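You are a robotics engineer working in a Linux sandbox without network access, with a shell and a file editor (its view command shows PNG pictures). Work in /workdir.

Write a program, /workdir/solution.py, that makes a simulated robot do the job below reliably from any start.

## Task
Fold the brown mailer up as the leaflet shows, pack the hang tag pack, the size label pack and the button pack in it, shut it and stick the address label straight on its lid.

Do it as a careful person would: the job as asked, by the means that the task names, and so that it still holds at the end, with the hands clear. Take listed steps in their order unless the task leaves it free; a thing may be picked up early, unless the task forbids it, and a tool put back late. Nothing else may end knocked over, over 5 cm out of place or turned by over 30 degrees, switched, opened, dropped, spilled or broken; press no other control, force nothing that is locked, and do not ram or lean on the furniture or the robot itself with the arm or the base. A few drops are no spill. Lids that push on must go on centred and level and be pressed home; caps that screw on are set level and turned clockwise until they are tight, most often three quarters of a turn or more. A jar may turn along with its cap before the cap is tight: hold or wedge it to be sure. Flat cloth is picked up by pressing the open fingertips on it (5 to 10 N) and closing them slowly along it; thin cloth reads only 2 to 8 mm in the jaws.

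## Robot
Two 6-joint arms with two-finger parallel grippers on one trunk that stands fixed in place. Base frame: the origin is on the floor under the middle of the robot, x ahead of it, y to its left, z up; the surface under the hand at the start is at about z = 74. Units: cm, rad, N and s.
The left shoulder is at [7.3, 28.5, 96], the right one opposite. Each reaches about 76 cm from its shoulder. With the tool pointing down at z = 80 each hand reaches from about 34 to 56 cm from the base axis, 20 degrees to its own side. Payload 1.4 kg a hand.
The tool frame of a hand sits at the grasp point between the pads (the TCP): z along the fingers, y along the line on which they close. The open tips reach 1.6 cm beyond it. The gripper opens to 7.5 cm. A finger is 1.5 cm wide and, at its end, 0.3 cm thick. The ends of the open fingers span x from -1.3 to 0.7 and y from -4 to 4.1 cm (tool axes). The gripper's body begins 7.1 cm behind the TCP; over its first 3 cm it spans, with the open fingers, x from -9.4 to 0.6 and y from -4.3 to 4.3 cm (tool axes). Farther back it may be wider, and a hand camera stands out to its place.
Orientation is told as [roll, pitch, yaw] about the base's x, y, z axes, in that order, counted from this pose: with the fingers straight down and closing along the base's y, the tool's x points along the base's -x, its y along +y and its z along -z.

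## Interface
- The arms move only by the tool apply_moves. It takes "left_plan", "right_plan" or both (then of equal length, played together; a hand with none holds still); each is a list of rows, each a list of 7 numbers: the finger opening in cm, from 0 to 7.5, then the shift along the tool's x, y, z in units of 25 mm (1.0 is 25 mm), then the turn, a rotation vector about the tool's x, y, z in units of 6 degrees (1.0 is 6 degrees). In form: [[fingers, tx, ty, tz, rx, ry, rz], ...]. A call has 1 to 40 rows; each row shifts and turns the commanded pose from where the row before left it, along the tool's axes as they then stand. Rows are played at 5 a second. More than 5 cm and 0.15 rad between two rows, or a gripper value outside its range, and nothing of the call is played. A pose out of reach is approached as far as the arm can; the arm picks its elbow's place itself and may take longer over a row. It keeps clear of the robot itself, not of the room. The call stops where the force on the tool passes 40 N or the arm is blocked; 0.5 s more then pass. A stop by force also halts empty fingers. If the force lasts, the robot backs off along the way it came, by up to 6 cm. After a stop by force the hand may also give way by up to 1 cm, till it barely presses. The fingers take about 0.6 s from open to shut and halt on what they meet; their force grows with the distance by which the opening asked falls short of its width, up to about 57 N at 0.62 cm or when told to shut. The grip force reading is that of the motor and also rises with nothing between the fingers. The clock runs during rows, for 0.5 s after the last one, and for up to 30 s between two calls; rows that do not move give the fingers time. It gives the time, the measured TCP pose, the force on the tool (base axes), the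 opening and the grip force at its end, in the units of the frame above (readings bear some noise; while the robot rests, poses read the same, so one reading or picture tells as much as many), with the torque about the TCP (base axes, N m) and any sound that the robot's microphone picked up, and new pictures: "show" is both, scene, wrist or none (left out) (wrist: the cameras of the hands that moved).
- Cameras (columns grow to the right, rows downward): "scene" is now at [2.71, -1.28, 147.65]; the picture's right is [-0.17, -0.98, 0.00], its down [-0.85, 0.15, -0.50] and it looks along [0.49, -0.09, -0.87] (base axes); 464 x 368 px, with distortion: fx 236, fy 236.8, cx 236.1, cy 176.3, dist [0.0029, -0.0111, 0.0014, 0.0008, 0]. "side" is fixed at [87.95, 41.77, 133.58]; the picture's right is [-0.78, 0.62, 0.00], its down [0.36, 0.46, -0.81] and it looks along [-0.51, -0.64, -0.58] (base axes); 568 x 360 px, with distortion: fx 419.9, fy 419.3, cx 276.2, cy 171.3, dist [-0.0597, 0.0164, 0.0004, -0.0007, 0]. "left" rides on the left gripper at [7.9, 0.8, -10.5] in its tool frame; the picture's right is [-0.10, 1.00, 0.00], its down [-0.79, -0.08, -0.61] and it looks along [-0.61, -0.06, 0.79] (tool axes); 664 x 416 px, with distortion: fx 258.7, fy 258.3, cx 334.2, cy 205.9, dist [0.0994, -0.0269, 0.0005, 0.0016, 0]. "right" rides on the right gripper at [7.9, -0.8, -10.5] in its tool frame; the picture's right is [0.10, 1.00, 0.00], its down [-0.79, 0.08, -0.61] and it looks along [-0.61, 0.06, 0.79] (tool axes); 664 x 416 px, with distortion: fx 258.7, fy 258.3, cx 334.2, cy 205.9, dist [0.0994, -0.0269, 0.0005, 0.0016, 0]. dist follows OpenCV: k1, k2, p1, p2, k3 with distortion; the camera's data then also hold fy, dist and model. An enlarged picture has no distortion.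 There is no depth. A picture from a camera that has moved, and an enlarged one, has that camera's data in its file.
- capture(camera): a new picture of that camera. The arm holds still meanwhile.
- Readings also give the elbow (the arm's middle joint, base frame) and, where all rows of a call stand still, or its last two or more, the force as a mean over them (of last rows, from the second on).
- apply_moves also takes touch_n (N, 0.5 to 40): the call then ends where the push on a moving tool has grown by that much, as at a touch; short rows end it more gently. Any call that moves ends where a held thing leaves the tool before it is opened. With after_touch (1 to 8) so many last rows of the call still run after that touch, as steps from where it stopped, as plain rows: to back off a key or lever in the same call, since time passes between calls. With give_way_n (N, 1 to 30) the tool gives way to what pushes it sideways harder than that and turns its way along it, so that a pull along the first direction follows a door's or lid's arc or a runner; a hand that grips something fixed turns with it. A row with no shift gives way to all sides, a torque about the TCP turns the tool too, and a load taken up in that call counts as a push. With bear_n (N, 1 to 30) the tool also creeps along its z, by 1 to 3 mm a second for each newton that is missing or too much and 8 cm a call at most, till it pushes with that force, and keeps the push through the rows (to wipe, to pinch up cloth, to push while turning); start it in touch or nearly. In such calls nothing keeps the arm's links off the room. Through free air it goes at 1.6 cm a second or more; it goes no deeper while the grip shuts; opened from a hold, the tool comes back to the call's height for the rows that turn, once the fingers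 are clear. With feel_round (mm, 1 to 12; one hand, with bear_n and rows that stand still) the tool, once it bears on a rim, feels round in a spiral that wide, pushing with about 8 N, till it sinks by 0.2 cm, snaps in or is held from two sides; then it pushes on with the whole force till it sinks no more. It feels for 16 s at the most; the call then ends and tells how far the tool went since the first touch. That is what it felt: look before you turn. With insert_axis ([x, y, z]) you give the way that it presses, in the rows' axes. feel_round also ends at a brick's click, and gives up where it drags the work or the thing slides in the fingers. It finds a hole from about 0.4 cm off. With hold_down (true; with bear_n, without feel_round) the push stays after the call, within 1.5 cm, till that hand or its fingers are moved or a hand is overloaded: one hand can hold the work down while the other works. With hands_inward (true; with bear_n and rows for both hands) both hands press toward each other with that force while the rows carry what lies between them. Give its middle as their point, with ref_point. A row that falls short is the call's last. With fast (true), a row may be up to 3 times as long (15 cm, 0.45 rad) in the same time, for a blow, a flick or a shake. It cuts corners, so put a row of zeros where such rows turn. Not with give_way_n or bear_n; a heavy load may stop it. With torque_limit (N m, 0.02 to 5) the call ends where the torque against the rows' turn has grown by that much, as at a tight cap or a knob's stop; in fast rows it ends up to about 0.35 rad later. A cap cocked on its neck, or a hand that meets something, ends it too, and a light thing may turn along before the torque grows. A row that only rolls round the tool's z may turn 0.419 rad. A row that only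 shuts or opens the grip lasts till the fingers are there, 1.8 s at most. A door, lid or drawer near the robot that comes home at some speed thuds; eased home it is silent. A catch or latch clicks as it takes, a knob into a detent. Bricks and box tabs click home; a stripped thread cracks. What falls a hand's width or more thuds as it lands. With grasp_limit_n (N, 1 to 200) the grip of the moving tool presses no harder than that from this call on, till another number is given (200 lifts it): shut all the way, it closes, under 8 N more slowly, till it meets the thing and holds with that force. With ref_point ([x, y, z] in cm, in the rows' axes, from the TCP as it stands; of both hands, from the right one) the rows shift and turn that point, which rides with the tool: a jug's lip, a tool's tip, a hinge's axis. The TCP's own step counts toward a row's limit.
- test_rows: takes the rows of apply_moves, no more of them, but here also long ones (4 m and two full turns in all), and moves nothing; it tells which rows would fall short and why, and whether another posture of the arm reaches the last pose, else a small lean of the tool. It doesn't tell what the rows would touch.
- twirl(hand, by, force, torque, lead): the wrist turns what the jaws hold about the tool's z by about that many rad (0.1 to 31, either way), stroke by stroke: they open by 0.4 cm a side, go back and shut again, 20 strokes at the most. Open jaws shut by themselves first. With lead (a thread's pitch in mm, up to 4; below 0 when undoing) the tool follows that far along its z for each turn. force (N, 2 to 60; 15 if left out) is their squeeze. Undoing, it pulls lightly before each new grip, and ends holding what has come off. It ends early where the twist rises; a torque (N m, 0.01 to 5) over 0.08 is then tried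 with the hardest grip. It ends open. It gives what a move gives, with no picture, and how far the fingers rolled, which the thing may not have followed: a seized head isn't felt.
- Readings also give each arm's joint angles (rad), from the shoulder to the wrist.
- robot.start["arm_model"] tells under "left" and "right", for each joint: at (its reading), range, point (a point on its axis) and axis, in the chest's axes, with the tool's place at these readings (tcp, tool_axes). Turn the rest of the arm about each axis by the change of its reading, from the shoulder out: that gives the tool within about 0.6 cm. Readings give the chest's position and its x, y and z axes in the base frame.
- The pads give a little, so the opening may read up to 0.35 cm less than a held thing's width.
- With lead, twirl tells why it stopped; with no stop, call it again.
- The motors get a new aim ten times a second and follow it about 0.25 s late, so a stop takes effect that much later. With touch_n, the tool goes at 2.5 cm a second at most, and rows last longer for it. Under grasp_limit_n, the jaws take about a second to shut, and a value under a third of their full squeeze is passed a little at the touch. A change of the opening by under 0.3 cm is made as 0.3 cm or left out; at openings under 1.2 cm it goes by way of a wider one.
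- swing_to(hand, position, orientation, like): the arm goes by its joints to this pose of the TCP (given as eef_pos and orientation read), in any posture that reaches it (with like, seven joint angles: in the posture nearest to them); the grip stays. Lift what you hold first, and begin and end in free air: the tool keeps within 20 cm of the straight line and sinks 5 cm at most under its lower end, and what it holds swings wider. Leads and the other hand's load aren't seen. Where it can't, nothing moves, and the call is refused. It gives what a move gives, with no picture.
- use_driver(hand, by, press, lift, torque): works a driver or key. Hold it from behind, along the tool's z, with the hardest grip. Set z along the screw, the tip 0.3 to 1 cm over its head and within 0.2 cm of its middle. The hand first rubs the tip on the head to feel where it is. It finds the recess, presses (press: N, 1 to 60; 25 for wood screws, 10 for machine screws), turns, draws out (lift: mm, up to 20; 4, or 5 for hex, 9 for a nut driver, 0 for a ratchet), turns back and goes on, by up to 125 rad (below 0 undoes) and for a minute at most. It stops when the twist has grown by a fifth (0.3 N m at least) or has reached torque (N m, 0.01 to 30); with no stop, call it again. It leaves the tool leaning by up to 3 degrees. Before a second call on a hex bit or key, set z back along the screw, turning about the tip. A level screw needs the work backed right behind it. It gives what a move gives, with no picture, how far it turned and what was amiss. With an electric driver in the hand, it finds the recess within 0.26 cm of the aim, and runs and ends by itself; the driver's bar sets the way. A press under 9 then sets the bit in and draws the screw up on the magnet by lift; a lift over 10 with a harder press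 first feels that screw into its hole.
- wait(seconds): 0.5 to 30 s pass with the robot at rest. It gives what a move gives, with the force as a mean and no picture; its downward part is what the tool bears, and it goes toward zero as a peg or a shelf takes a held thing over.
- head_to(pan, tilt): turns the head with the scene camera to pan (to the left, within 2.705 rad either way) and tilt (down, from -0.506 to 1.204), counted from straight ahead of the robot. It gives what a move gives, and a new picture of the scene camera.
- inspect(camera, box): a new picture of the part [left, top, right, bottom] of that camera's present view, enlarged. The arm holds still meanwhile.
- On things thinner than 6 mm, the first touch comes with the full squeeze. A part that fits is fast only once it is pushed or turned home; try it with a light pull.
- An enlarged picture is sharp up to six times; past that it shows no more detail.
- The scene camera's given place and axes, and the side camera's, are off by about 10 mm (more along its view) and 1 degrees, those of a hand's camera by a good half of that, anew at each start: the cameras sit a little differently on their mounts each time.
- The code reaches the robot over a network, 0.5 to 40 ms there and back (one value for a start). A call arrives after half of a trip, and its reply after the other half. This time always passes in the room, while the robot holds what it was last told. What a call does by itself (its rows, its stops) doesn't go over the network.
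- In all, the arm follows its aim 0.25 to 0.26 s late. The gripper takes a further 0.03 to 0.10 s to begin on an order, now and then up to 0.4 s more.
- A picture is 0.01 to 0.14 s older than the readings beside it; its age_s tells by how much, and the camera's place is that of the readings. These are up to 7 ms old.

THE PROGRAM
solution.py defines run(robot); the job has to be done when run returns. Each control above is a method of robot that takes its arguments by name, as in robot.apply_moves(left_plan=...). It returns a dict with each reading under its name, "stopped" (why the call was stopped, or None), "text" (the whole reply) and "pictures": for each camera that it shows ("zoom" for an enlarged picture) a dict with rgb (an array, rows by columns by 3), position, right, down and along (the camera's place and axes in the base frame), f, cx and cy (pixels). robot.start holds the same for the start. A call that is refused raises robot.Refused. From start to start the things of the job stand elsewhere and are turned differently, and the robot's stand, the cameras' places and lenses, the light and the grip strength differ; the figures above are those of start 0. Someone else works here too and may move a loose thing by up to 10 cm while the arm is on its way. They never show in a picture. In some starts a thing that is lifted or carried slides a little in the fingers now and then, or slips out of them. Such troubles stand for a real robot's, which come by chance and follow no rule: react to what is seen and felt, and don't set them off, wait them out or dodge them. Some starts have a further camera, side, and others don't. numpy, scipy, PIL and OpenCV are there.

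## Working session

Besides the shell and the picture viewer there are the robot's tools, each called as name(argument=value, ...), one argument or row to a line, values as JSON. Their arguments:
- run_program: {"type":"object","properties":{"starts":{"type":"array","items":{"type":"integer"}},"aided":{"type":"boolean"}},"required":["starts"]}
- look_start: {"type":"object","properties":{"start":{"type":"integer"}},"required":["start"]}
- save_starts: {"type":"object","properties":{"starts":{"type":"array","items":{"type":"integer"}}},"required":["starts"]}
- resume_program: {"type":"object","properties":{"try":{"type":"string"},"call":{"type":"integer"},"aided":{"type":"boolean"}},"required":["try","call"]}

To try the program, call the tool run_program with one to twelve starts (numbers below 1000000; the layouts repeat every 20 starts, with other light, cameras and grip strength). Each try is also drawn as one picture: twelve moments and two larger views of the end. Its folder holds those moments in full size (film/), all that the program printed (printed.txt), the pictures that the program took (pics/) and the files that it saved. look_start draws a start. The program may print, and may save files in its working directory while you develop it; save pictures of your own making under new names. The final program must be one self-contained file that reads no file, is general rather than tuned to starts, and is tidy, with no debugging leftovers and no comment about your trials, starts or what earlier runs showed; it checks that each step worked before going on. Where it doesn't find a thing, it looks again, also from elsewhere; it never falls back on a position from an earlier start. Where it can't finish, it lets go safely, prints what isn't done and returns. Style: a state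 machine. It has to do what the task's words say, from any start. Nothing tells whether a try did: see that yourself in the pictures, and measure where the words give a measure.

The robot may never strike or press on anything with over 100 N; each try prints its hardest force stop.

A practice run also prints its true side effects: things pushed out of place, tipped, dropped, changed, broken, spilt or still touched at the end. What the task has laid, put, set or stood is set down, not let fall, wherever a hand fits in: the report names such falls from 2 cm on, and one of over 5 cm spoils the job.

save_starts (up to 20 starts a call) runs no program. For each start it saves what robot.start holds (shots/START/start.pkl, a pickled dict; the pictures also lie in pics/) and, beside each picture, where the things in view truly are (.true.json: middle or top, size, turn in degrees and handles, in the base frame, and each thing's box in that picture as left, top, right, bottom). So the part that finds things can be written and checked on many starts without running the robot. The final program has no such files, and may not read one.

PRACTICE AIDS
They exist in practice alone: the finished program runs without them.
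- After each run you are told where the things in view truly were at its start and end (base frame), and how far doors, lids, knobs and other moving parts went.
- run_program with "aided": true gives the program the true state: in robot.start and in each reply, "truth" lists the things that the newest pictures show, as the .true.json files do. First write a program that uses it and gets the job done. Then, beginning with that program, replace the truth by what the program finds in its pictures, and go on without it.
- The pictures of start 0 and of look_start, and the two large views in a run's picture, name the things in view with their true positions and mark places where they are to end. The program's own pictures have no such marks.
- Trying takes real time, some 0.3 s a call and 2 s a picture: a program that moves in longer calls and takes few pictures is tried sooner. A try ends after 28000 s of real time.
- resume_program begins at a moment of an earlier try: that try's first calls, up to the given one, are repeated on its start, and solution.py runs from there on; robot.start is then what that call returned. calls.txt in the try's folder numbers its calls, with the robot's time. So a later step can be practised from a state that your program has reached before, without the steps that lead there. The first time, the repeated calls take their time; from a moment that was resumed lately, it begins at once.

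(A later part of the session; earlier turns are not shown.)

```bash
cd /workdir; cat p2_see.py p3_bench.py
```

```text
# ---------------------------------------------------------------- the mailer's shape

def both_sides(half):
    return half + [(u, -v) for u, v in half[::-1]]


def panel_table():
    """name: (parent, point on the crease, crease axis, outline), all on the flat blank."""
    notch = [(-11.85 + 1.05 * s, 1.05 * c) for c, s in map(cos_sin, (90, 60, 30, 0))]
    corner = [(26.0 + 2.45 * s, 4.8 + 2.45 * c) for c, s in map(cos_sin, (0, 22, 45, 68, 90))]
    panels = {
        "base": (None, (0, 0), (0, 1), both_sides([(-5.67, 8.83), (5.67, 8.83)])),
        "front": ("base", (-5.67, 0), (0, 1), both_sides(notch + [(-11.85, 8.5), (-5.67, 8.5)])),
        "back": ("base", (5.67, 0), (0, -1), both_sides([(5.67, 8.5), (11.97, 8.5)])),
        "lid": ("back", (11.97, 0), (0, -1), both_sides([(11.97, 7.66), (22.9, 7.66)])),
        "tuck": ("lid", (22.95, 0), (0, -1), both_sides([(22.95, 7.25)] + corner)),
    }
    ear = [(5.98, 8.5), (5.98, 13.4), (6.3, 13.65), (10.15, 13.65), (11.5, 11.3), (11.75, 8.5)]
    inner = [(5.35, 15.81), (5.1, 21.8), (4.05, 21.8), (3.9, 22.1), (2.1, 22.1), (1.9, 21.8)]
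    wing = [(12.15, 7.66), (12.4, 8.6), (12.8, 9.6), (13.5, 10.6), (15.0, 12.0), (16.7, 13.0), (20.3, 13.0), (22.25, 7.66)]
    for side, s in SIDE.items():
        for name, parent, crease, outline in (
                ("front ear", "front", 8.5, [(-u, v) for u, v in ear]),
                ("back ear", "back", 8.5, ear),
                ("outer", "base", 8.83, [(-5.8, 8.83), (-5.8, 15.1), (5.8, 15.1), (5.8, 8.83)]),
                ("top", side + " outer", 15.14, [(-5.4, 15.14), (-5.4, 15.81), (5.4, 15.81), (5.4, 15.14)]),
                ("inner", side + " top", 15.81, inner + [(-u, v) for u, v in inner[::-1]]),
                ("wing", "lid", 7.66, wing)):
            panels[f"{side} {name}"] = (parent, (0, s * crease), (s, 0), [(u, s * v) for u, v in outline])
    return panels


PANELS = panel_table()
CARD, WALL_TOP, LID_TOP = 0.3, 6.65, 6.4
GRID, GRID_ORIGIN = 20, vec(22, 30)      # cells per cm, and the base's middle, in maps of the flat blank


def panel_frames(folds):
    """Each panel's turn and shift from the flat blank to where the creases' angles put it."""
    frames = {"base": (np.eye(3), np.zeros(3))}
    for name, (parent, point, axis, _) in PANELS.items():
        if parent:
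            (R, t), pivot = frames[parent], vec(*point, CARD / 2)
            turn = rot(vec(*axis, 0) * np.radians(folds[name]))
            frames[name] = R @ turn, t + R @ (pivot - turn @ pivot)
    return frames


def outline_map():
    """Signed distance from the flat blank's outline, negative inside."""
    inside = np.zeros((60 * GRID, 60 * GRID), np.uint8)
    for *_, outline in PANELS.values():
        cv2.fillPoly(inside, [np.round((np.array(outline) + GRID_ORIGIN) * GRID).astype(np.int32)], 1)
    inside = cv2.morphologyEx(inside, cv2.MORPH_CLOSE, np.ones((7, 7)))
    signed = cv2.distanceTransform(1 - inside, cv2.DIST_L2, 5) - cv2.distanceTransform(inside, cv2.DIST_L2, 5)
    return cv2.GaussianBlur(signed / GRID, (0, 0), 1)


def filled(outline, spacing):
    """Points all over a panel."""
    corners = np.array(outline, np.float32)
    grid = np.mgrid[-12:29:spacing, -22:22.5:spacing].reshape(2, -1).T
    rim = [np.linspace(a, b, int(np.linalg.norm(b - a) / spacing) + 2) for a, b in zip(corners, np.roll(corners, 1, 0))]
    points = np.vstack(rim + [[p] for p in grid if cv2.pointPolygonTest(corners, tuple(p), False) > 0])
    return np.c_[points, np.full(len(points), CARD / 2)]


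OUTLINE = outline_map()
PANEL_POINTS = {name: filled(outline, 1.2) for name, (*_, outline) in PANELS.items()}


# ---------------------------------------------------------------- pictures

CARD_TINT = vec(0.43, 0.19)              # ln(R/B) and ln(R/G), over those of the table


def sample(image, xy):
    flat = xy.reshape(xy.shape[0], -1, 2).astype(np.float32)
    out = cv2.remap(image, flat[..., 0], flat[..., 1], cv2.INTER_LINEAR, borderMode=cv2.BORDER_REPLICATE)
    return out.reshape(xy.shape[:-1] + image.shape[2:])


class View:
    """A picture with its camera's pose, as brightness and tint relative to the table."""

    def __init__(self, picture, white=None):
        self.rgb = picture["rgb"]
        self.size = vec(self.rgb.shape[1], self.rgb.shape[0])
        self.p = vec(*picture["position"])
        self.R = Rotation.from_matrix(np.array([picture["right"], picture["down"], picture["along"]]).T).as_matrix()
        self.focal = vec(picture["f"], picture.get("fy", picture["f"]))
        self.middle = vec(picture["cx"], picture["cy"])
        self.lens = vec(*picture.get("dist", [0] * 5))
        log = np.log(cv2.GaussianBlur(self.rgb.astype(np.float32), (0, 0), 0.8) + 4)
        self.light = log.mean(-1)
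        tint = np.stack([log[..., 0] - log[..., 2], log[..., 0] - log[..., 1]], -1)
        self.white = self.table_tint(tint) if white is None else white
        self.tint = (tint - self.white).astype(np.float32)

    def table_tint(self, tint):
        spots = np.mgrid[30:60:0.5, -40:20:0.5, TABLE:TABLE + 1].reshape(3, -1).T
        pixels = self.pixels(spots[self.shows(spots)])
        light, tint = sample(self.light, pixels), sample(tint, pixels)
        tint = tint[light > np.percentile(light, 60)]
        return np.median(tint[tint[:, 0] < np.percentile(tint[:, 0], 10) + 0.15], 0)

    def pixels(self, points, pose=None):
        p, R = pose or (self.p, self.R)
        d = (points - p) @ R
        depth = np.maximum(d[..., 2], 1e-3)
        x, y = np.clip(d[..., 0] / depth, -1.6, 1.6), np.clip(d[..., 1] / depth, -1.2, 1.2)
        k1, k2, p1, p2, k3 = self.lens
        r = x * x + y * y
        gain = 1 + r * (k1 + r * (k2 + r * k3))
        bent = [x * gain + 2 * p1 * x * y + p2 * (r + 2 * x * x), y * gain + p1 * (r + 2 * y * y) + 2 * p2 * x * y]
        return np.stack(bent, -1) * self.focal + self.middle

    def shows(self, points, border=2):
        pixels = self.pixels(points)
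        return ((pixels > border) & (pixels < self.size - 1 - border)).all(-1) & ((points - self.p) @ self.R[:, 2] > 1)

    def rays(self, pixels):
        """Directions in the camera's own axes."""
        K = np.array([[self.focal[0], 0, self.middle[0]], [0, self.focal[1], self.middle[1]], [0, 0, 1]])
        flat = cv2.undistortPoints(np.asarray(pixels, float).reshape(-1, 1, 2), K, self.lens)[:, 0]
        return np.c_[flat, np.ones(len(flat))]

    def on_level(self, pixels, z):
        d = self.rays(pixels) @ self.R.T
        return self.p + d * ((z - self.p[2]) / np.minimum(d[:, 2], -0.02))[:, None]

    def brown(self):
        off = self.tint - CARD_TINT
        mask = ((off[..., 0] > -0.22) & (off[..., 0] < 0.25) & (abs(off[..., 1] - 0.42 * off[..., 0]) < 0.08)).astype(np.uint8)
        return cv2.morphologyEx(cv2.morphologyEx(mask, cv2.MORPH_OPEN, np.ones((3, 3))), cv2.MORPH_CLOSE, np.ones((3, 3)))

    def card_rim(self):
        """Rays to where the largest stretches of card end against the table."""
        count, labels, stats, _ = cv2.connectedComponentsWithStats(self.brown())
        if count < 2:
            return np.zeros((0, 3))
        area = stats[1:, cv2.CC_STAT_AREA]
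        mask = np.isin(labels, 1 + np.flatnonzero(area > 0.2 * area.max())).astype(np.uint8)
        rim = np.vstack([c[:, 0] for c in cv2.findContours(mask, cv2.RETR_EXTERNAL, cv2.CHAIN_APPROX_NONE)[0]])[::2].astype(float)
        soft = cv2.GaussianBlur(mask.astype(np.float32), (0, 0), 2)
        out = -np.stack([sample(cv2.Sobel(soft, -1, 1, 0), rim), sample(cv2.Sobel(soft, -1, 0, 1), rim)], -1)
        out /= np.linalg.norm(out, axis=1)[:, None] + 1e-9
        beyond = rim + 5 * out
        free = ((rim > 4) & (rim < self.size - 5)).all(1) & (sample(self.tint, beyond)[:, 0] < 0.15)
        free &= sample(self.light, beyond) > sample(self.light, rim - 6 * out) - 0.1
        return self.rays((rim + 0.5 * out)[free]) if free.any() else np.zeros((0, 3))


def rim_miss(rays, p, R, centre, yaw):
    """How far rays from a camera pass the outline of a flat blank (cm, as seen from about 20 cm)."""
    B = yawed(yaw)
    d, eye = rays @ R.T @ B, (p - centre) @ B
    drop = np.minimum(d[:, 2], -0.05)
    miss = [sample(OUTLINE, ((eye + d * ((z - eye[2]) / drop)[:, None])[:, :2] + GRID_ORIGIN) * GRID) for z in (0, CARD)]
    return np.minimum(*miss) * np.maximum(0.6, 20 * drop / -eye[2]) * np.sqrt(-drop / np.linalg.norm(d, axis=1))


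def finger_ends(g):
    """The two fingers' corners that stand out farthest in the hand camera's picture."""
    return np.array([(0.6, s * (g / 2 + 0.19), 1.6) for s in (1, -1)])


def find_finger_ends(views, guesses):
    """Where those corners are, in pictures whose background changes while the fingers stay."""
    red = np.percentile([v.rgb[..., 0] for v in views], 75, axis=0).astype(np.float32)
    found = []
    for x, y in np.round(guesses).astype(int):
        patch = cv2.resize(cv2.GaussianBlur(red[y - 25:y + 30, x - 30:x + 30], (0, 0), 0.5), None, fx=4, fy=4, interpolation=cv2.INTER_CUBIC)
        level = (np.percentile(patch, 4) + np.percentile(patch, 60)) / 2
        _, labels, stats, _ = cv2.connectedComponentsWithStats((patch < level).astype(np.uint8))
        rows, columns = np.nonzero(labels == 1 + stats[1:, cv2.CC_STAT_AREA].argmax())
        found.append((vec(columns[rows <= rows.min() + 6].mean(), rows.min() - 0.5) + 0.5) / 4 - 0.5 + (x - 30, y - 25))
    return np.array(found)


def mounted(mount, errors):
    """A hand camera's true place and axes in the tool frame."""
    return mount[0] + errors[15:18], rot(errors[18:21]) @ mount[1]


def fit_arm(arm, shots, mount, width, centre, yaw):
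    """An arm's errors from its camera's (view, joints) of the flat blank; also the share of rim that fits."""
    first = shots[0][0]
    ends = find_finger_ends([view for view, _ in shots], first.pixels(finger_ends(width), mount))
    rims = [(view.card_rim(), q) for view, q in shots]
    rims = [(rays, q) for rays, q in rims if len(rays) > 30]
    if len(rims) < 4:
        return arm.errors, 0.0

    def camera(q, errors):
        (p, R), (place, axes) = arm.true_pose(q, errors), mounted(mount, errors)
        return p + R @ place, R @ axes

    def linearised(errors):
        parts = [slopes(lambda x: 0.02 * (first.pixels(finger_ends(width), mounted(mount, x)) - ends).ravel(), errors, [1e-4] * 21)] * 600
        for rays, q in rims:
            parts.append(through_pose(lambda p, R: rim_miss(rays, p, R, centre, yaw), lambda x: camera(q, x), errors))
        return np.concatenate([e for e, _ in parts]), np.vstack([J for _, J in parts])

    errors = robust_fit(linearised, Arm.USUAL, Arm.SPREAD, [3, 3, 2, 2, 1, 1, 0.5, 0.5, 0.3, 0.3, 0.2, 0.2, 0.15, 0.15], 0.6)
    return errors, np.mean([np.mean(abs(rim_miss(rays, *camera(q, errors), centre, yaw)) < 0.2) for rays, q in rims])


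def search_blank(view):
    """The flat blank's rough place and turn in a head picture, and the share of it that shows."""
    cell, low = 0.5, vec(-15, -70)
    grid = np.mgrid[0:240, 0:280].transpose(1, 2, 0) * cell + low
    spots = np.dstack([grid, np.full(grid.shape[:2], TABLE)])
    seen = sample(view.brown().astype(np.float32), view.pixels(spots)) * view.shows(spots)
    patch = np.mgrid[-62:63, -62:63].transpose(1, 2, 0) * cell
    best = (-np.inf,)
    for yaw in range(-180, 180, 4):
        signed = sample(OUTLINE, (patch @ yawed(yaw)[:2, :2] + GRID_ORIGIN) * GRID)
        shape = np.where(signed < 0, 1.0, np.where(signed < 2, -1.0, 0.0)).astype(np.float32)
        score = cv2.matchTemplate(seen.astype(np.float32), shape, cv2.TM_CCORR) / (signed < 0).sum()
        at = np.unravel_index(score.argmax(), score.shape)
        best = max(best, (score.max(), yaw, *((vec(*at) + 62) * cell + low)))
    return vec(best[2], best[3], TABLE), float(best[1]), best[0]


def head_pose(view, errors):
    return view.p + view.R @ errors[:3], view.R @ rot(errors[3:])


def fit_blank(view, centre, yaw, with_head):
    """The flat blank's exact place and turn, a correction of the head camera, and the share of rim that fits."""
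    rays = view.card_rim()
    if len(rays) < 30:
        return centre, yaw, np.zeros(6), 0.0

    def camera(x):
        (p, R), B = head_pose(view, x[3:]), yawed(x[2])
        return (p - vec(x[0], x[1], TABLE)) @ B, B.T @ R

    def residual(p, R):
        return rim_miss(rays, p, R, np.zeros(3), 0.0)

    spread = np.r_[5, 5, 10, np.r_[[1.0] * 3, np.radians([1.0] * 3)] * (1 if with_head else 1e-3)]
    x = robust_fit(lambda x: through_pose(residual, camera, x), np.r_[centre[:2], yaw, np.zeros(6)], spread,
                   [2, 1, 1, 0.5, 0.3, 0.2, 0.15, 0.1, 0.1], 0.2)
    return vec(x[0], x[1], TABLE), x[2], x[3:], np.mean(abs(residual(*camera(x))) < 0.2)



# ---------------------------------------------------------------- packs, label and table

class Pack(NamedTuple):
    size: np.ndarray
    hue: float               # direction of its tint


PACKS = {"hang tag pack": Pack(vec(9, 4.5, 1.7), 55), "size label pack": Pack(vec(8, 4.5, 1.7), 9.5), "button pack": Pack(vec(7, 4.2, 1.7), -100)}
LABEL, FEEDER, FEEDER_BEHIND = vec(8, 6, 0), vec(11.8, 12, 7.5), 4.4


# ---------------------------------------------------------------- the bench

PLATFORM_FRONT, PLATFORM_TOP = 15.5, 86.3        # the robot's own shoulder platform
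PARKED = {h: Stop(vec(25, 31 * s, TABLE + 26), down(180)) for h, s in SIDE.items()}
LOOKOUT = {h: Stop(vec(29, 20 * s - 4, TABLE + 24), yawed(-58 * s) @ ahead(28) @ down(180), 7.5) for h, s in SIDE.items()}
# Looks at the flat blank that calibrate the left hand: tip x, y, z from the blank, lean ahead, lean inward, camera side.
CALIBRATION_LOOKS = [
    (-4, -2, 14, 15, 45, 240), (0, 4, 16, -20, 45, 240), (-6, -3, 10, 0, -5, 220), (0, 4, 10, 35, -15, 220),
    (0, 9, 12, 5, 45, 150), (-4, 6, 13, 40, 20, 130), (-7, 6, 13, 15, -10, 90), (10, 7, 11, 35, 15, 70),
    (3, 9, 15, 35, 10, 60), (-1, 9, 13, 0, 30, 50)]


class Bench:
    """What is known of the things on the table, how they are found, and how the hands get about among them."""

    def __init__(self, robot):
        self.robot = robot
        self.hands = Hands(robot)
        self.white, self.mount, self.head_errors = {}, {}, np.zeros(6)
        self.centre, self.yaw = None, 0.0                # the mailer's frame
        self.folds = {name: 0.0 for name in PANELS}
        self.packs = {}                                  # those on the table, by name: (centre, yaw)
        self.label = None                                # on the feeder: (centre, direction from the free end to the far one)
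        self.table_front, self.wall, self.leaflet = 0.0, -100.0, np.zeros((0, 3))

    # ---- frames

    def world(self, point):
        return self.centre + np.asarray(point, float) @ yawed(self.yaw).T

    def local(self, point):
        return (point - self.centre) @ yawed(self.yaw)

    def at(self, point, R, g=None, part=TIP, push=FREE):
        """The stop that puts a part of the tool at a point, all in the mailer's frame."""
        B = yawed(self.yaw)
        return Stop(self.world(point) - B @ R @ part, B @ R, g, B @ push, part)

    def where(self, h, part=TIP):
        p, R = self.hands.pose(h)
        return self.local(p + R @ part)

    def frame(self, panel, folds):
        """A panel's turn and shift from the flat blank, with some creases at other angles than now."""
        return panel_frames({**self.folds, **folds})[panel]

    # ---- getting about

    def feeder_points(self):
        if self.label is None:
            return np.zeros((0, 3))
        centre, yaw = self.label
        feeder = block(centre + yawed(yaw) @ vec(FEEDER_BEHIND, 0, -FEEDER[2] / 2), yaw, FEEDER, 1.5)
        return np.vstack([feeder, block(centre, yaw, LABEL, 1.5)])

    def pack_points(self, but=None):
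        return np.vstack([np.zeros((0, 3))] + [block(*place, PACKS[name].size, 1.2) for name, place in self.packs.items() if name != but])

    def obstacles(self, but=None):
        frames = panel_frames(self.folds)
        mailer = [self.world(points @ frames[name][0].T + frames[name][1]) for name, points in PANEL_POINTS.items()]
        return cKDTree(np.vstack(mailer + [self.feeder_points(), self.pack_points(but)]))

    def clearance(self, h, postures, g, obstacles, tips=True, load=0.0):
        """The least room that a hand has in these postures; load is the radius of what it holds."""
        hands, least = self.hands, np.inf
        others, their_radii = hands.arm[OTHER[h]].spheres(hands.want[OTHER[h]], hands.opening[OTHER[h]])
        for q in postures:
            centres, radii = hands.arm[h].spheres(q, g, tips)
            if load:
                centres, radii = np.vstack([centres, hands.arm[h].true_pose(q)[0]]), np.r_[radii, load]
            x, y, z = centres.T
            gaps = [z - TABLE + 0.5, y - self.wall - 1, np.maximum(x - PLATFORM_FRONT, z - PLATFORM_TOP), obstacles.query(centres)[0] - 0.3,
                    (np.linalg.norm(centres[:, None] - others, axis=2) - their_radii).min(1) - 1]
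            least = min(least, (np.min(gaps, 0) - radii).min())
        return least

    def room_at(self, h, stops, obstacles, tips=False):
        """The least room that a hand has at these stops, or far below zero where it doesn't reach one."""
        hands = self.hands
        if not all(hands.reaches(h, stop.p, stop.R, 0.1) for stop in stops):
            return -100.0
        return self.clearance(h, [hands.solve(h, stop.p, stop.R, hands.want[h]) for stop in stops], stops[0].g, obstacles, tips)

    def travel(self, h, stop, load=0.0):
        """Takes a hand through free air to a stop, by the simplest way that has room."""
        hands, arm, obstacles = self.hands, self.hands.arm[h], self.obstacles()
        g = hands.opening[h] if stop.g is None else stop.g
        start, end = hands.want[h], hands.solve(h, stop.p, stop.R, hands.want[h])
        if np.abs(end - start).max() < 0.01 and g == hands.opening[h]:
            return

        def shifted(q, *shift):
            p, R = arm.true_pose(q)
            return arm.solve(p + shift, R, q)[0]

        def routes():
            yield [end]
            aside = hands.solve(h, *PARKED[h][:2], start)
            for up, back, out in ((5, 0, 0), (10, 3, 0), (6, 6, 0), (6, 2, 8), (16, 5, 0), (10, 8, 10)):
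                first, last = (shifted(q, -back, out * SIDE[h], up) for q in (start, end))
                yield from ([first, end], [last, end], [first, last, end], [first, aside, last, end])

        def room(route):
            legs = [np.linspace(a, b, int(np.abs(b - a).max() / 0.1) + 3)[1:] for a, b in zip([start] + route, route)]
            return self.clearance(h, np.vstack(legs), max(g, hands.width(h)), obstacles, load=load)

        enough, best = min(2.0, room([start]) - 0.2, self.clearance(h, [end], max(g, hands.width(h)), obstacles, load=load) - 0.2), None
        for route in routes():
            found = room(route)
            if best is None or found > best[0] + 0.1:
                best = found, route
            if found >= enough:
                break
        hands.swing(h, best[1], g)
        if np.linalg.norm(hands.pose(h)[0] - stop.p) > 2.5:
            hands.resync(h)
            raise Trouble(f"the {h} hand was held back on its way")

    def move(self, h, stops, **how):
        return self.hands.move(**{h: stops}, **how)

    def park(self):
        for h in SIDE:
            self.travel(h, PARKED[h])

    # ---- looking

    def head_view(self, picture):
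        view = View(picture, self.white.get("scene"))
        self.white["scene"] = view.white
        view.p, view.R = head_pose(view, self.head_errors)
        return view

    def overview(self):
        self.hands.last = self.robot.head_to(pan=0.0, tilt=1.05)
        return self.head_view(self.hands.last["pictures"]["scene"])

    def close_up(self, overview, points, border=4):
        pixels = overview.pixels(np.asarray(points))
        low, high = pixels.min(0) - border, pixels.max(0) + border
        half = max((high - low) / overview.size).clip(1 / 6, 1) * overview.size / 2
        middle = np.clip((low + high) / 2, half, overview.size - half)
        box = [int(x) for x in np.r_[middle - half, middle + half]]
        return self.head_view(self.robot.inspect(camera="scene", box=box)["pictures"]["zoom"])

    def hand_view(self, h):
        self.hands.last = self.hands.rest(h, rows=1, show="wrist")
        view, (p, R) = View(self.hands.last["pictures"][h], self.white[h]), self.hands.pose(h)
        place, axes = mounted(self.mount[h], self.hands.arm[h].errors)
        view.p, view.R = p + R @ place, R @ axes
        return view

    def find_blank(self, with_head=False):
        overview = self.overview()
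        self.centre, self.yaw, share = search_blank(overview)
        if share < 0.5:
            raise Trouble("the flat mailer is not in view")
        view = self.close_up(overview, self.world([(u, v, 0) for *_, outline in PANELS.values() for u, v in outline]))
        self.centre, self.yaw, errors, share = fit_blank(view, self.centre, self.yaw, with_head)
        self.head_errors += errors
        return share

    def calibrate_hand(self, h):
        """Fits an arm's errors to what its camera sees of the flat blank; gives the share of the rim that fits."""
        hands, shots = self.hands, []
        middle = np.clip(self.centre, (35, -6, TABLE), (41, 1, TABLE))
        stops = [Stop(middle + vec(x, y * SIDE[h], z) - tool(h, *lean) @ TIP, tool(h, *lean), 7.5) for x, y, z, *lean in CALIBRATION_LOOKS]
        for stop in stops + [LOOKOUT[h]]:
            self.travel(h, stop)
            shots.append((hands.rest(h, show="wrist")["pictures"][h], hands.joints(h)))
        self.white[h] = np.median([View(picture).white for picture, _ in shots], 0)
        shots = [(View(picture, self.white[h]), q) for picture, q in shots]
        p, R = hands.reading(h)
        self.mount[h] = R.T @ (shots[-1][0].p - p), R.T @ shots[-1][0].R
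        hands.arm[h].errors, share = fit_arm(hands.arm[h], shots, self.mount[h], hands.width(h), self.centre, self.yaw)
        self.travel(h, PARKED[h])
        return share

    def find_bounds(self):
        """The table's front edge, the wall at its right edge and the foot of the leaflet."""
        self.table_front, self.wall, self.leaflet = table_bounds(self.overview())

    def find_packs(self, names):
        """Looks for these packs with the head, and for those that it misses with the right hand's camera."""
        self.park()
        overview = self.overview()
        for name in names:
            self.packs.pop(name, None)
            rough = search_pack(overview, name)
            found = rough and fit_pack(self.close_up(overview, block(*rough, (14, 14, 2))), name, *rough)
            if found:
                self.packs[name] = found
        for x, y, lean in ((27, -28, 0), (36, -24, 25), (30, -6, 15)):
            if missing := [name for name in names if name not in self.packs]:
                self.travel("right", Stop(vec(x, y, TABLE + 24), ahead(lean) @ down(180), 7.5))
                view = self.hand_view("right")
                for name in missing:
                    rough = search_pack(view, name)
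                    if found := rough and fit_pack(view, name, *rough):
                        self.packs[name] = found

    def find_label(self):
        self.park()
        overview = self.overview()
        rough = search_label(overview)
        self.label = rough and fit_label(self.close_up(overview, block(*rough, (14, 14, 2))), *rough)
        if self.label is None:
            self.travel("left", Stop(vec(38, 24, TABLE + 22), ahead(20) @ down(180), 7.5))
            view = self.hand_view("left")
            rough = search_label(view)
            self.label = rough and fit_label(view, *rough)
        if self.label is None:
            raise Trouble("the label is not in view")

    def look(self, *changed):
        """Measures the mailer's place and creases from three sides; the changed creases may stand at any angle."""
        for h in SIDE:
            self.travel(h, LOOKOUT[h])
        frames = panel_frames(self.folds)
        points = [self.world(frames[name][0] @ vec(u, v, 0) + frames[name][1]) for name, (*_, outline) in PANELS.items() for u, v in outline]
        views = [self.close_up(self.overview(), points, 10)] + [self.hand_view(h) for h in SIDE]
        self.centre, self.yaw, self.folds = track_mailer(views, self.centre, self.yaw, self.folds, changed)
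```

```bash
cd /workdir; cat p4_fold.py
```

```text
# ---------------------------------------------------------------- folding

def moment(stiffness, angle, rest=-np.inf):
    """What a crease holds against being bent to an angle (N cm): it is a spring until it yields."""
    return stiffness * np.clip(angle - rest, 0, 0.4 * angle + 9.6)


def sprung_back(angle):
    """Where a crease comes to rest after it was bent to an angle."""
    return 0.6 * (angle - 16)


class Folder(Bench):
    """The hands' work on the mailer. Each step leaves in self.folds what it expects the creases to be."""

    # ---- holding and letting go

    def press_on(self, h, spot, R, force):
        self.travel(h, self.at((*spot, 5), R, 0, CORNER))
        self.move(h, [self.at((*spot, z), R, 0, CORNER, -n * UP) for z, n in ((2, 0), (CARD, 0), (CARD, force))])

    def lift_off(self, h, up=8):
        p, R = self.hands.goal(h)
        self.move(h, [Stop(p, R), Stop(p + up * UP, R)])

    def pinch_wall(self, h, force=10):
        """Takes a finished side wall between the fingers and presses it on the table."""
        def astride(z, g, n=0):
            return self.at((1 - 0.7 * (z - 3), 8.5 * SIDE[h], z), ahead(35) @ down(180), g, TIP, -n * UP)

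        self.travel(h, astride(10, 3.5))
        self.move(h, astride(3, 3.5))
        self.hands.rest(h, 0)
        self.move(h, astride(3, 0, force))

    def let_go(self, h, back=9):
        hands = self.hands
        p, R = hands.pose(h)
        self.move(h, Stop(p, R))
        hands.rest(h, min(7.5, max(3.0, hands.width(h) + 1)), options=dict(grasp_limit_n=200))
        while back > 1 and not hands.reaches(h, p - back * R[:, 2], R):
            back -= 1
        self.move(h, Stop(p - back * R[:, 2], R))

    def press_ridge(self, h):
        """Holds the box down with the fingertips astride the outer corner of a side wall."""
        s, R = SIDE[h], tool(h, 8, 55, 180)
        upper = vec(0, np.sign(R[2, 1]) * 0.65, 1.6)
        stops = [self.at((-1, s * (8.25 + out), WALL_TOP + up), R, 1.3, upper, n * vec(0, -0.12 * s, -1))
                 for up, out, n in ((4, 4, 0), (0.5, 2, 0), (0.4, -0.2, 0), (0, -0.2, 3), (0, 0, 16))]
        self.travel(h, stops[0])
        self.move(h, stops[1:])

    # ---- flaps that lie on the table

    def stroke(self, h, crease, out, length, R, angle, most_lean, squeeze, goal=168):
        """One fingertip stands on the card behind a crease. The other closes on the flap's edge and takes it up as the hand leans back."""
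        hands, crease, out = self.hands, vec(*crease, CARD), vec(*out, 0)
        side, axis, press = -np.sign(R[:, 1] @ out), np.cross(out, UP), -15 * UP

        def stand(lean, g, push=FREE, up=0.0, asked=None):
            return self.at(foot + up * UP, rot(axis * np.radians(lean)) @ R, asked or g, vec(0.6, side * g / 2, 1.6), push)

        def footing(g):
            return vec(*self.where(h, vec(0.6, side * g / 2, 1.6))[:2], CARD)

        reach, height = length * vec(*cos_sin(angle))
        foot = crease - min(6.9 - reach, length + 0.3) * out
        while most_lean > 10 and not hands.reaches(h, *stand(most_lean, 3)[:2], 0.08):
            most_lean -= 2
        self.travel(h, stand(-3, 7.5, up=height + 3))
        self.move(h, [stand(-3, 7.5, up=0.6), stand(-3, 7.5), stand(-3, 7.5, press)])
        foot = footing(7.5)
        behind = (crease - foot) @ out
        if angle < 31:
            self.move(h, [stand(-3, 7.2, press - n * out, asked=behind + 1) for n in range(1, 6)], options=dict(grasp_limit_n=squeeze))
            if hands.width(h) < behind + 0.7 * length:
                angle = np.degrees(np.arccos(max(0, (hands.width(h) - behind) / length)))
        if angle < 31:
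            base, leans = hands.width(h) - reach, np.linspace(0, most_lean, int(most_lean / 8) + 2)[1:]
            spans = [base * c + np.sqrt(max(1, length ** 2 - (base * s + height) ** 2)) for c, s in map(cos_sin, leans)]
            self.move(h, [stand(a, g, press - 5 * out, asked=g - 1.5) for a, g in zip(leans, spans)], turn=8.2)
            lean, peak = most_lean, angle + most_lean
        else:
            top = min(most_lean, np.degrees(np.arcsin(min(1, (length - 1.5) / max(behind, 0.1)))))
            peak = min(goal, 90 + top + np.degrees(np.arcsin(min(1, behind * cos_sin(top)[0] / length))))
            stops = []
            for a in np.linspace(angle, peak, int(abs(peak - angle) / 8) + 2):
                lean = np.interp(a, [angle, 130, 150, 170], [0, top, top, top - 15 * (behind > length - 0.3)])
                c, s = cos_sin(a - lean)
                span = behind * cos_sin(lean)[0] + length * c if c > 0 else behind * cos_sin(a)[1] / s
                stops.append(stand(lean, np.clip(span + 0.25, 1.25, 7.5), press - 3 * out * (a > 90)))
            self.move(h, stops + stops[-1:] * 2, turn=8.2, options=dict(grasp_limit_n=3 * squeeze))
        foot, g = footing(hands.width(h)), hands.width(h)
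        self.move(h, [stand(lean * (1 - k / 5), g + (7.5 - g) * min(k, 4) / 4, press) for k in range(1, 6)], options=dict(grasp_limit_n=200))
        foot = footing(7.5)
        self.move(h, [stand(0, 7.5, press), stand(0, 7.5), stand(0, 7.5, up=1), stand(0, 7.5, up=length + 2.5)])
        return max(angle, sprung_back(peak))

    def fold_back_ear(self, side):
        name, s = side + " back ear", SIDE[side]
        self.folds[name] = self.stroke("right", (8.3, 8.5 * s), (0, s), 5.15, ahead(15) @ down(180), self.folds[name], 40, 5)

    def raise_front(self):
        self.folds["front"] = self.stroke("right", (-5.67, -4), (-1, 0), 6.18, leftward(25) @ down(270), self.folds["front"], 45, 6)

    def crease_inner_wall(self, h):
        s, top = SIDE[h], self.folds[h + " top"]
        angle = self.stroke(h, (-1, 15.45 * s), (0, s), 6.3, ahead(22) @ down(180), top + self.folds[h + " inner"], 36, 5, goal=135)
        self.folds[h + " inner"] = angle - top

    # ---- flaps that stand

    def set_front(self):
        """Pushes the front wall over with the back of a shut finger until its ears give, so that it stays upright."""
        def pushing(angle, load, off=(0, 0, 0)):
            Q, t = self.frame("front", {"front": angle})
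            outward, normal = -Q[:, 0], Q[:, 2]
            R = ahead(np.interp(angle, [80, 120], [20, 0])) @ leftward(20) @ down(270)
            s = np.sign(R[:, 1] @ (normal - outward))
            flank = R @ vec(0, -s * 0.19, 0.98)
            flank = unit(flank * (1, 0, 1))
            tip = Q @ vec(-11.85, -4, 0) + t + 1.2 * (flank if flank @ normal < 0 else -outward)
            return self.at(tip + off, R, 0, vec(0, s * 0.22, 1.6), load * moment(0.374, angle) / (5 if angle > 70 else 6.18) * normal)

        start = self.folds["front"]
        self.press_on("left", (3, 6), tool("left", 20, 30, 130), 17)
        self.travel("right", pushing(start, 0, (-2, 0, 4)))
        way = [pushing(start, 0, (-1.5, 0, 0)), pushing(start, 0)] + [pushing(a, 1) for a in (78, 90, 105, 120, 133) if a > start]
        self.move("right", way + [pushing(136 + 2 * load, load) for load in (1.5, 2, 2, 2.5, 2.5, 3, 3, 3.2, 3.2, 3.2)])
        self.move("right", [pushing(*x) for x in ((138, 2), (133, 1), (120, 0.7), (100, 0.4), (80, 0), (70, 0), (70, 0, (0, 0, 5)))])
        self.folds.update({"front": 84, "left front ear": -8, "right front ear": -8})
        self.lift_off("left")

    def fold_front_ear(self, h):
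        """Pinches the ear from above and turns it right round."""
        hands, s, name = self.hands, SIDE[h], h + " front ear"

        def pinching(angle, g=None, up=0.0):
            Q, t = self.frame(name, {name: angle})
            z, x = Q[:, 0], -s * Q[:, 1]
            return self.at(Q @ vec(-9.07 - up, 12.2 * s, CARD / 2) + t, np.c_[x, np.cross(z, x), z], g, CORNER)

        self.press_on(OTHER[h], (1, -13 * s), tool(OTHER[h], 10, 25, 180), 15)
        start = first = self.folds[name]
        while first < start + 45 and not hands.reaches(h, *pinching(first)[:2], 0.04):
            first += 2
        R = pinching(first).R
        above, astride = (Stop(stop.p + (stop.R - R) @ CORNER, R, 4) for stop in (pinching(start, up=6), pinching(start)))
        self.travel(h, above)
        self.move(h, [astride, pinching(first, 3), pinching(first + 3, 0)])
        hands.rest(h, 0)
        self.move(h, [pinching(a) for a in [*np.arange(first + 10, 166, 12), 166, 166, *np.linspace(166, 88, 7)]])
        hands.rest(h, 2.5, rows=1)
        self.move(h, pinching(88, 2.5, 7))
        self.folds[name] = 86
        self.lift_off(OTHER[h])

    def crease_outer_wall(self, h):
        """Pinches the raised inner wall and takes the outer wall up by it."""
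        hands, s = self.hands, SIDE[h]
        start, top, rest = self.folds[h + " outer"], self.folds[h + " top"], self.folds[h + " inner"]
        steep = max(top + rest, 55 - start)

        def pinching(outer, inner, g=None, up=0.0, load=0):
            folds = {h + " outer": outer, h + " inner": inner - top}
            (Q, t), R = self.frame(h + " inner", folds), leftward(-s * (90 - outer - inner)) @ ahead(15) @ down(180)
            push = load * moment(0.255, outer, start) / 6.5 * self.frame(h + " outer", folds)[0][:, 2]
            return self.at(Q @ vec(0, 19.4 * s, CARD / 2) + t - up * R[:, 2], R, g, CORNER, push)

        self.press_on(OTHER[h], (0, -3 * s), tool(OTHER[h], 10, 32, 180), 15)
        stop, R = pinching(start, top + rest), pinching(start, steep).R
        astride = Stop(stop.p + (stop.R - R) @ CORNER, R, 4)
        self.travel(h, Stop(astride.p - 5 * R[:, 2], R, 4))
        self.move(h, [astride, pinching(start, steep, 3), pinching(start, steep, 0)])
        hands.rest(h, 0)
        self.move(h, [pinching(a, np.interp(a, [40, 90], [steep, 25]), load=1) for a in [*np.arange(start + 10, 90, 10), 90, 90]])
        self.move(h, [pinching(*x) for x in ((75, 28), (60, 32), (46, 36))])
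        hands.rest(h, 3, rows=1)
        self.move(h, pinching(46, 36, 3, 7))
        self.folds[h + " outer"] = 42
        self.lift_off(OTHER[h])

    def hold_back_up(self):
        """Cranks the back wall up by its ears, hand over hand; the left hand then keeps it up and the box down."""
        hands = self.hands

        def take_ear(h):
            name = h + " back ear"
            riding = self.frame(name, {name: 90})[0].T @ ahead(3) @ down(180)

            def pinching(angle, g=None, back=0.0, press=0.0, ear=self.folds[name]):
                Q, t = self.frame(name, {"back": angle, name: ear})
                return self.at(Q @ (vec(8.45, 11.15 * SIDE[h], CARD / 2) - back * riding[:, 2]) + t, Q @ riding, g, TIP, -press * UP)

            self.travel(h, pinching(self.folds["back"], 4, 7))
            self.move(h, pinching(self.folds["back"], 4))
            hands.rest(h, 0, rows=1)
            return pinching

        right = None
        if self.folds["back"] < 36:
            right = take_ear("right")
            self.move("right", [right(a, press=1.5) for a in np.linspace(self.folds["back"], 46, 7)])
            self.folds["back"] = 46
        left = take_ear("left")
        if right:
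            self.move("right", right(46, 0))
            hands.rest("right", 3, rows=1)
            self.move("right", right(46, 3, 8))
            self.travel("right", PARKED["right"])
        held = left(86, press=8, ear=90)
        tip, edge = yawed(self.yaw) @ leftward(2.5) @ yawed(-self.yaw), self.world((0, 8.83, 0.1))
        self.move("left", [left(a, press=2) for a in np.linspace(self.folds["back"], 86, 7)]
                  + [held, held._replace(p=edge + tip @ (held.p - edge), R=tip @ held.R)])
        self.folds["back"] = 86

    def roll_wall(self, h):
        """One fingertip rolls the inner wall over the ears while the other backs the outer wall; then the palm presses the tabs home."""
        hands, s, forward = self.hands, SIDE[h], ahead(46) @ down(180)
        outer0, top0, inner0 = (self.folds[f"{h} {name}"] for name in ("outer", "top", "inner"))

        def rolling(outer, top, inner, radius, gap=0.2, off=0.0, load=1):
            outer, top, inner = max(outer, outer0), max(top, top0), max(inner, inner0)
            folds = {h + " outer": outer, h + " top": top, h + " inner": inner}
            (Q, t), (P, c) = self.frame(h + " inner", folds), self.frame(h + " outer", folds)
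            lead = Q @ vec(2.7, s * (15.81 + radius), 0) + t
            across = lead - (P @ vec(2.7, s * 13.13, -gap) + c)
            lean = np.clip(np.degrees(np.arctan2(across[2], -s * across[1])), 0, np.interp(outer, [45, 85], [38, 56]))
            g = np.clip(np.hypot(across[1], max(across[2], 0)), 1.3, 5)
            on_inner = moment(0.24, inner, inner0 - 3) / radius
            on_outer = max(0, 0.255 * (outer - outer0) - on_inner * (radius + 7 * cos_sin(top + inner)[0])) / 4.3 * (outer > 85)
            push = load * (on_inner * Q[:, 2] + on_outer * P[:, 2])
            push[0] = 0.2 * abs(push[1])
            return self.at(lead - off * Q[:, 2], leftward(-s * lean) @ forward, g, vec(0.3, -s * g / 2, 1.6), push)

        def astride(z, g, force=0, v=8.5, u=2.7):
            return self.at((u, s * v, z), forward, g, TIP, -force * UP)._replace(part=PALM)

        clear = rolling(0, 0, 0, 2.4, off=2.8, load=0)
        self.travel(h, clear._replace(p=clear.p + yawed(self.yaw) @ vec(-3, 3 * s, 7)))
        self.move(h, [clear._replace(p=clear.p + yawed(self.yaw) @ vec(-2, 2.5 * s, 1)), clear, rolling(0, 0, 0, 2.4, load=0)])
        self.move(h, [rolling(*x) for x in ((55, 3, inner0 + 3, 2.4), (70, 6, inner0 + 10, 2.5), (85, 8, 60, 2.6), (88, 10, 74, 2.7), (89, 12, 88, 2.8))])
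        self.move(h, [rolling(*x, gap=0.1) for x in ((89, 12, 105, 2.9), (89, 12, 122, 3), (89, 20, 132, 3.2))])
        self.move(h, [astride(z, g, n, 9.1 - g / 2) for z, g, n in ((3.6, 2, 0), (3.1, 1.6, 0), (2.7, 1.3, 0), (2.2, 1.3, 8))])
        self.move(h, [astride(1.9, 1.3, 12)] * 2)
        self.folds.update({h + " outer": 90, h + " top": 85, h + " inner": 95})
        self.seat_tabs(h)
        p, R = hands.pose(h)
        self.move(h, [Stop(p, R, 1.3, -3 * UP, PALM), astride(2.7, 1.3)], options=dict(grasp_limit_n=200))
        self.move(h, [astride(2.7, 3)] * 2 + [astride(10, 3, u=-4.3)])

    def seat_tabs(self, h):
        """With the palm on the wall's top, the fingers gently bring the tabs over their slots until they are heard to take."""
        hands = self.hands

        def press(force, g, limit):
            self.move(h, [Stop(*hands.pose(h), g, -force * UP, PALM)] * 3, options=dict(grasp_limit_n=limit))

        hands.clicks = 0
        for force in (24, 27, 29):
            hands.rest(h, 0, rows=4, options=dict(grasp_limit_n=4))
            for n in (17, 21, force):
                press(n, 0, 4)
            press(force, 1.3, 200)
            if hands.clicks >= 2:
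                return press(27, 1.3, 200)
            press(10, 1.3, 200)

    # ---- the lid

    def crease_wings(self):
        """Both hands pinch the lid's wings and turn them in, one after the other."""
        c, s = cos_sin(48)

        def pinching(h, angle, g=None, back=0.0, turn=0.0):
            z, x = vec(-c, -SIDE[h] * s, 0), vec(-s, SIDE[h] * c, 0)
            Q, t = self.frame(h + " wing", {h + " wing": angle})
            R = Q @ leftward(SIDE[h] * turn) @ np.c_[x, np.cross(z, x), z]
            return self.at(Q @ (vec(19.37, SIDE[h] * 11.56, CARD / 2) - back * z) + t, R, g)

        def both(angles, *how):
            self.hands.move(**{h: [pinching(h, a, *how) for a in angles[h]] for h in SIDE})

        start, rest = {h: self.folds[h + " wing"] for h in SIDE}, sprung_back(120)
        for h in SIDE:
            self.travel(h, pinching(h, start[h], 4, 5, 12))
        both({h: [start[h]] for h in SIDE}, 4)
        both({h: [start[h]] * 4 for h in SIDE}, 0)
        both({"left": np.linspace(start["left"], 90, 11).clip(None, 30), "right": np.linspace(start["right"], 132, 11).clip(None, 120)})
        both({"left": [30] * 6, "right": np.linspace(120, 50, 6)})
        both({"left": np.linspace(36, 132, 9).clip(None, 120), "right": [50] * 9})
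        both({"left": np.linspace(120, rest, 5), "right": np.linspace(50, rest, 5)})
        both({h: [rest] * 2 for h in SIDE}, 2.5)
        both({h: [rest] for h in SIDE}, 2.5, 6)
        self.folds.update({h + " wing": rest for h in SIDE})

    def flatten_wings(self):
        """With one finger behind the lid, each hand wipes its wing round and pinches it flat, so that it stays square."""
        Q, t = self.frame("lid", {"back": 88})

        def wiping(h, angle, slack, load=1.0, out=0.0, up=0.0, radius=4.2):
            rest = self.folds[h + " wing"]
            c, s = cos_sin(rest if angle is None else angle)
            depth = radius * s - CARD / 2 * c + CARD / 2
            g = np.clip(depth + slack, 0, 7.5)
            point = Q @ vec(18.97 + up, SIDE[h] * (7.66 + radius * c + CARD / 2 * s + out), depth - max(g, 0.6) / 2) + t
            push = load * moment(0.22, angle or 0, rest) / radius * s
            return self.at(point, tool(h, 5 + 2 * up, 55, 90), g, vec(-0.55, 0, 1.6), vec(0, -SIDE[h] * push, 0))

        def both(steps, **how):
            self.hands.move(**{h: [wiping(h, *step) for step in steps] for h in SIDE}, **how)

        for h in SIDE:
            self.travel(h, wiping(h, None, 2.5, 0, 5, 4))
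        both([(None, 2.5, 0, 2.5), (None, 2.5, 0)])
        both([step for step in ((75, 2.3), (90, 2), (105, 1.8), (118, 1.5), (130, 1.1), (140, 0.7)) if step[0] > self.folds["left wing"]])
        both([(150, 0.3, 0.7), (160, 0, 0.3), (170, -2, 0)], options=dict(grasp_limit_n=15))
        both([(172, -2, 0)] * 6)
        both([(164, 0.3, 0), (152, 0.6, 0.3), (138, 0.9, 0.3), (125, 1.2, 0, 0, 0, 5), (115, 1.2, 0, 1, 0, 6.6)], options=dict(grasp_limit_n=200))
        both([(90, 1.2, 0, 3, 0, 6.2), (90, 1.2, 0, 6, 3, 6.2)])
        self.folds.update({h + " wing": 90 for h in SIDE})

    def crease_tuck(self):
        """Pinches the tuck flap from above and bends it forward."""
        hands, lid0, tuck0 = self.hands, self.folds["lid"], self.folds["tuck"]

        def pinching(lid, tuck, lean, g=0.0, off=-CARD / 2, up=0.0):
            Q, t = self.frame("tuck", {"lid": lid, "tuck": max(tuck, tuck0)})
            R = ahead(lean) @ down(270)
            return self.at(Q @ vec(26.85 + up, 0, -off) + t, R, g, vec(0, np.sign(R[0, 1]) * g / 2, 1.6))

        top = 85
        while top > 60 and not hands.reaches("right", *pinching(-15, top, top - 15)[:2], 0.06):
            top -= 3
        self.press_ridge("left")
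        self.travel("right", pinching(lid0, 0, 35, 4, 2, 4))
        self.move("right", [pinching(lid0, *x) for x in ((0, 30, 4, 1.8), (8, 28, 2.5, 0.6), (16, 26, 1.2, 0.2), (25, 25))])
        hands.rest("right", 0)
        bends = (-5, 36), (-9, 47), (-13, 58), (-15, top), (-15, top), (-9, 55), (-3, 45), (0, 36)
        self.move("right", [pinching(lid, tuck, lid + tuck) for lid, tuck in bends])
        self.move("right", [pinching(0, 36, 36, 4, 1.85, up) for up in (0, 0, 3)])
        self.folds["tuck"] = 33
        self.lift_off("left")

    def shut_lid(self):
        """The front fingertip curls the tuck flap in and draws the lid down; the rear one lands on the lid and presses it home."""
        g, radius, v = 5.4, 3.7, 1.5
        lid0, tuck0 = self.folds["lid"], self.folds["tuck"]
        rear = vec(0, np.sign(down(270)[0, 1]) * g / 2, 1.6)

        def touches(lid, tuck, clear=0.0, off=0.0, up=0.0):
            """Where the front fingertip is on the flap, and how far from its crease the rear one is on the lid."""
            folds = {"back": 90, "lid": lid, "tuck": tuck}
            (Q, t), (L, e) = self.frame("tuck", folds), self.frame("lid", folds)
            front = Q @ vec(22.95 + radius + up, v, -off) + t
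            along, _, depth = L.T @ (front - e)
            along -= np.sqrt(max(0, g * g - (depth + clear) ** 2))
            return front, L @ vec(along, v, -clear) + e, along - 11.97, Q, L

        def curling(lid, tuck, clear=0.0, lean=None, load=1, off=0.0, up=0.0):
            front, back, lever, Q, L = touches(lid, tuck, clear, off, up)
            (c, s), on_tuck = cos_sin(tuck), moment(0.33, tuck, tuck0) / radius
            lacking = moment(0.65, lid, lid0) - on_tuck * (radius + 11 * c)
            push = on_tuck * Q[:, 2] + (lacking / max(11 * s, 5) * Q[:, 0] if clear else lacking / lever * L[:, 2])
            lean = np.degrees(np.arctan2(*(back - front)[[2, 0]])) if lean is None else lean
            return self.at(front, ahead(lean) @ down(270), g, rear * (1, -1, 1), load * push)

        def pressing(lid, load=1.0, lean=-4, off=0.0):
            lever, (L, e) = touches(69, 111)[2], self.frame("lid", {"back": 90, "lid": lid})
            return self.at(L @ vec(11.97 + lever, v, -off) + e, ahead(lean) @ down(270), g, rear, load * moment(0.65, lid, lid0) / lever * L[:, 2])

        self.press_ridge("left")
        self.travel("right", curling(lid0, tuck0, 1, 30, 0, 2, 2.5))
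        self.move("right", [curling(lid0, tuck0, 1, 28, 0, 1.5), curling(lid0, tuck0, 1, 24, 0, 0.2)])
        self.move("right", [curling(max(lid, lid0), max(tuck, tuck0 + more), 1, lean) for lid, tuck, more, lean in ((14, 45, 8, 20), (28, 55, 14, 16), (36, 65, 18, 14))])
        self.move("right", [curling(*x) for x in ((40, 80, 1.2), (42, 92, 1), (43, 102, 0.7), (45, 107), (45, 108), (45, 108))])
        self.move("right", [curling(*x) for x in ((52, 114), (58, 114), (58, 114), (64, 113), (69, 111), (69, 111))])
        self.move("right", [pressing(*x) for x in ((71, 1, 20), (73, 1, 8), (75,), (82, 1.5), (82, 1.5), (89, 1.8), (89, 1.8), (92, 2.7), (92, 2.7), (92, 2.7))])
        self.move("right", [pressing(90, 0), pressing(88, 0, off=3), pressing(88, 0, off=8)])
        self.folds.update({"lid": 91, "tuck": 88})
        self.lift_off("left")
```

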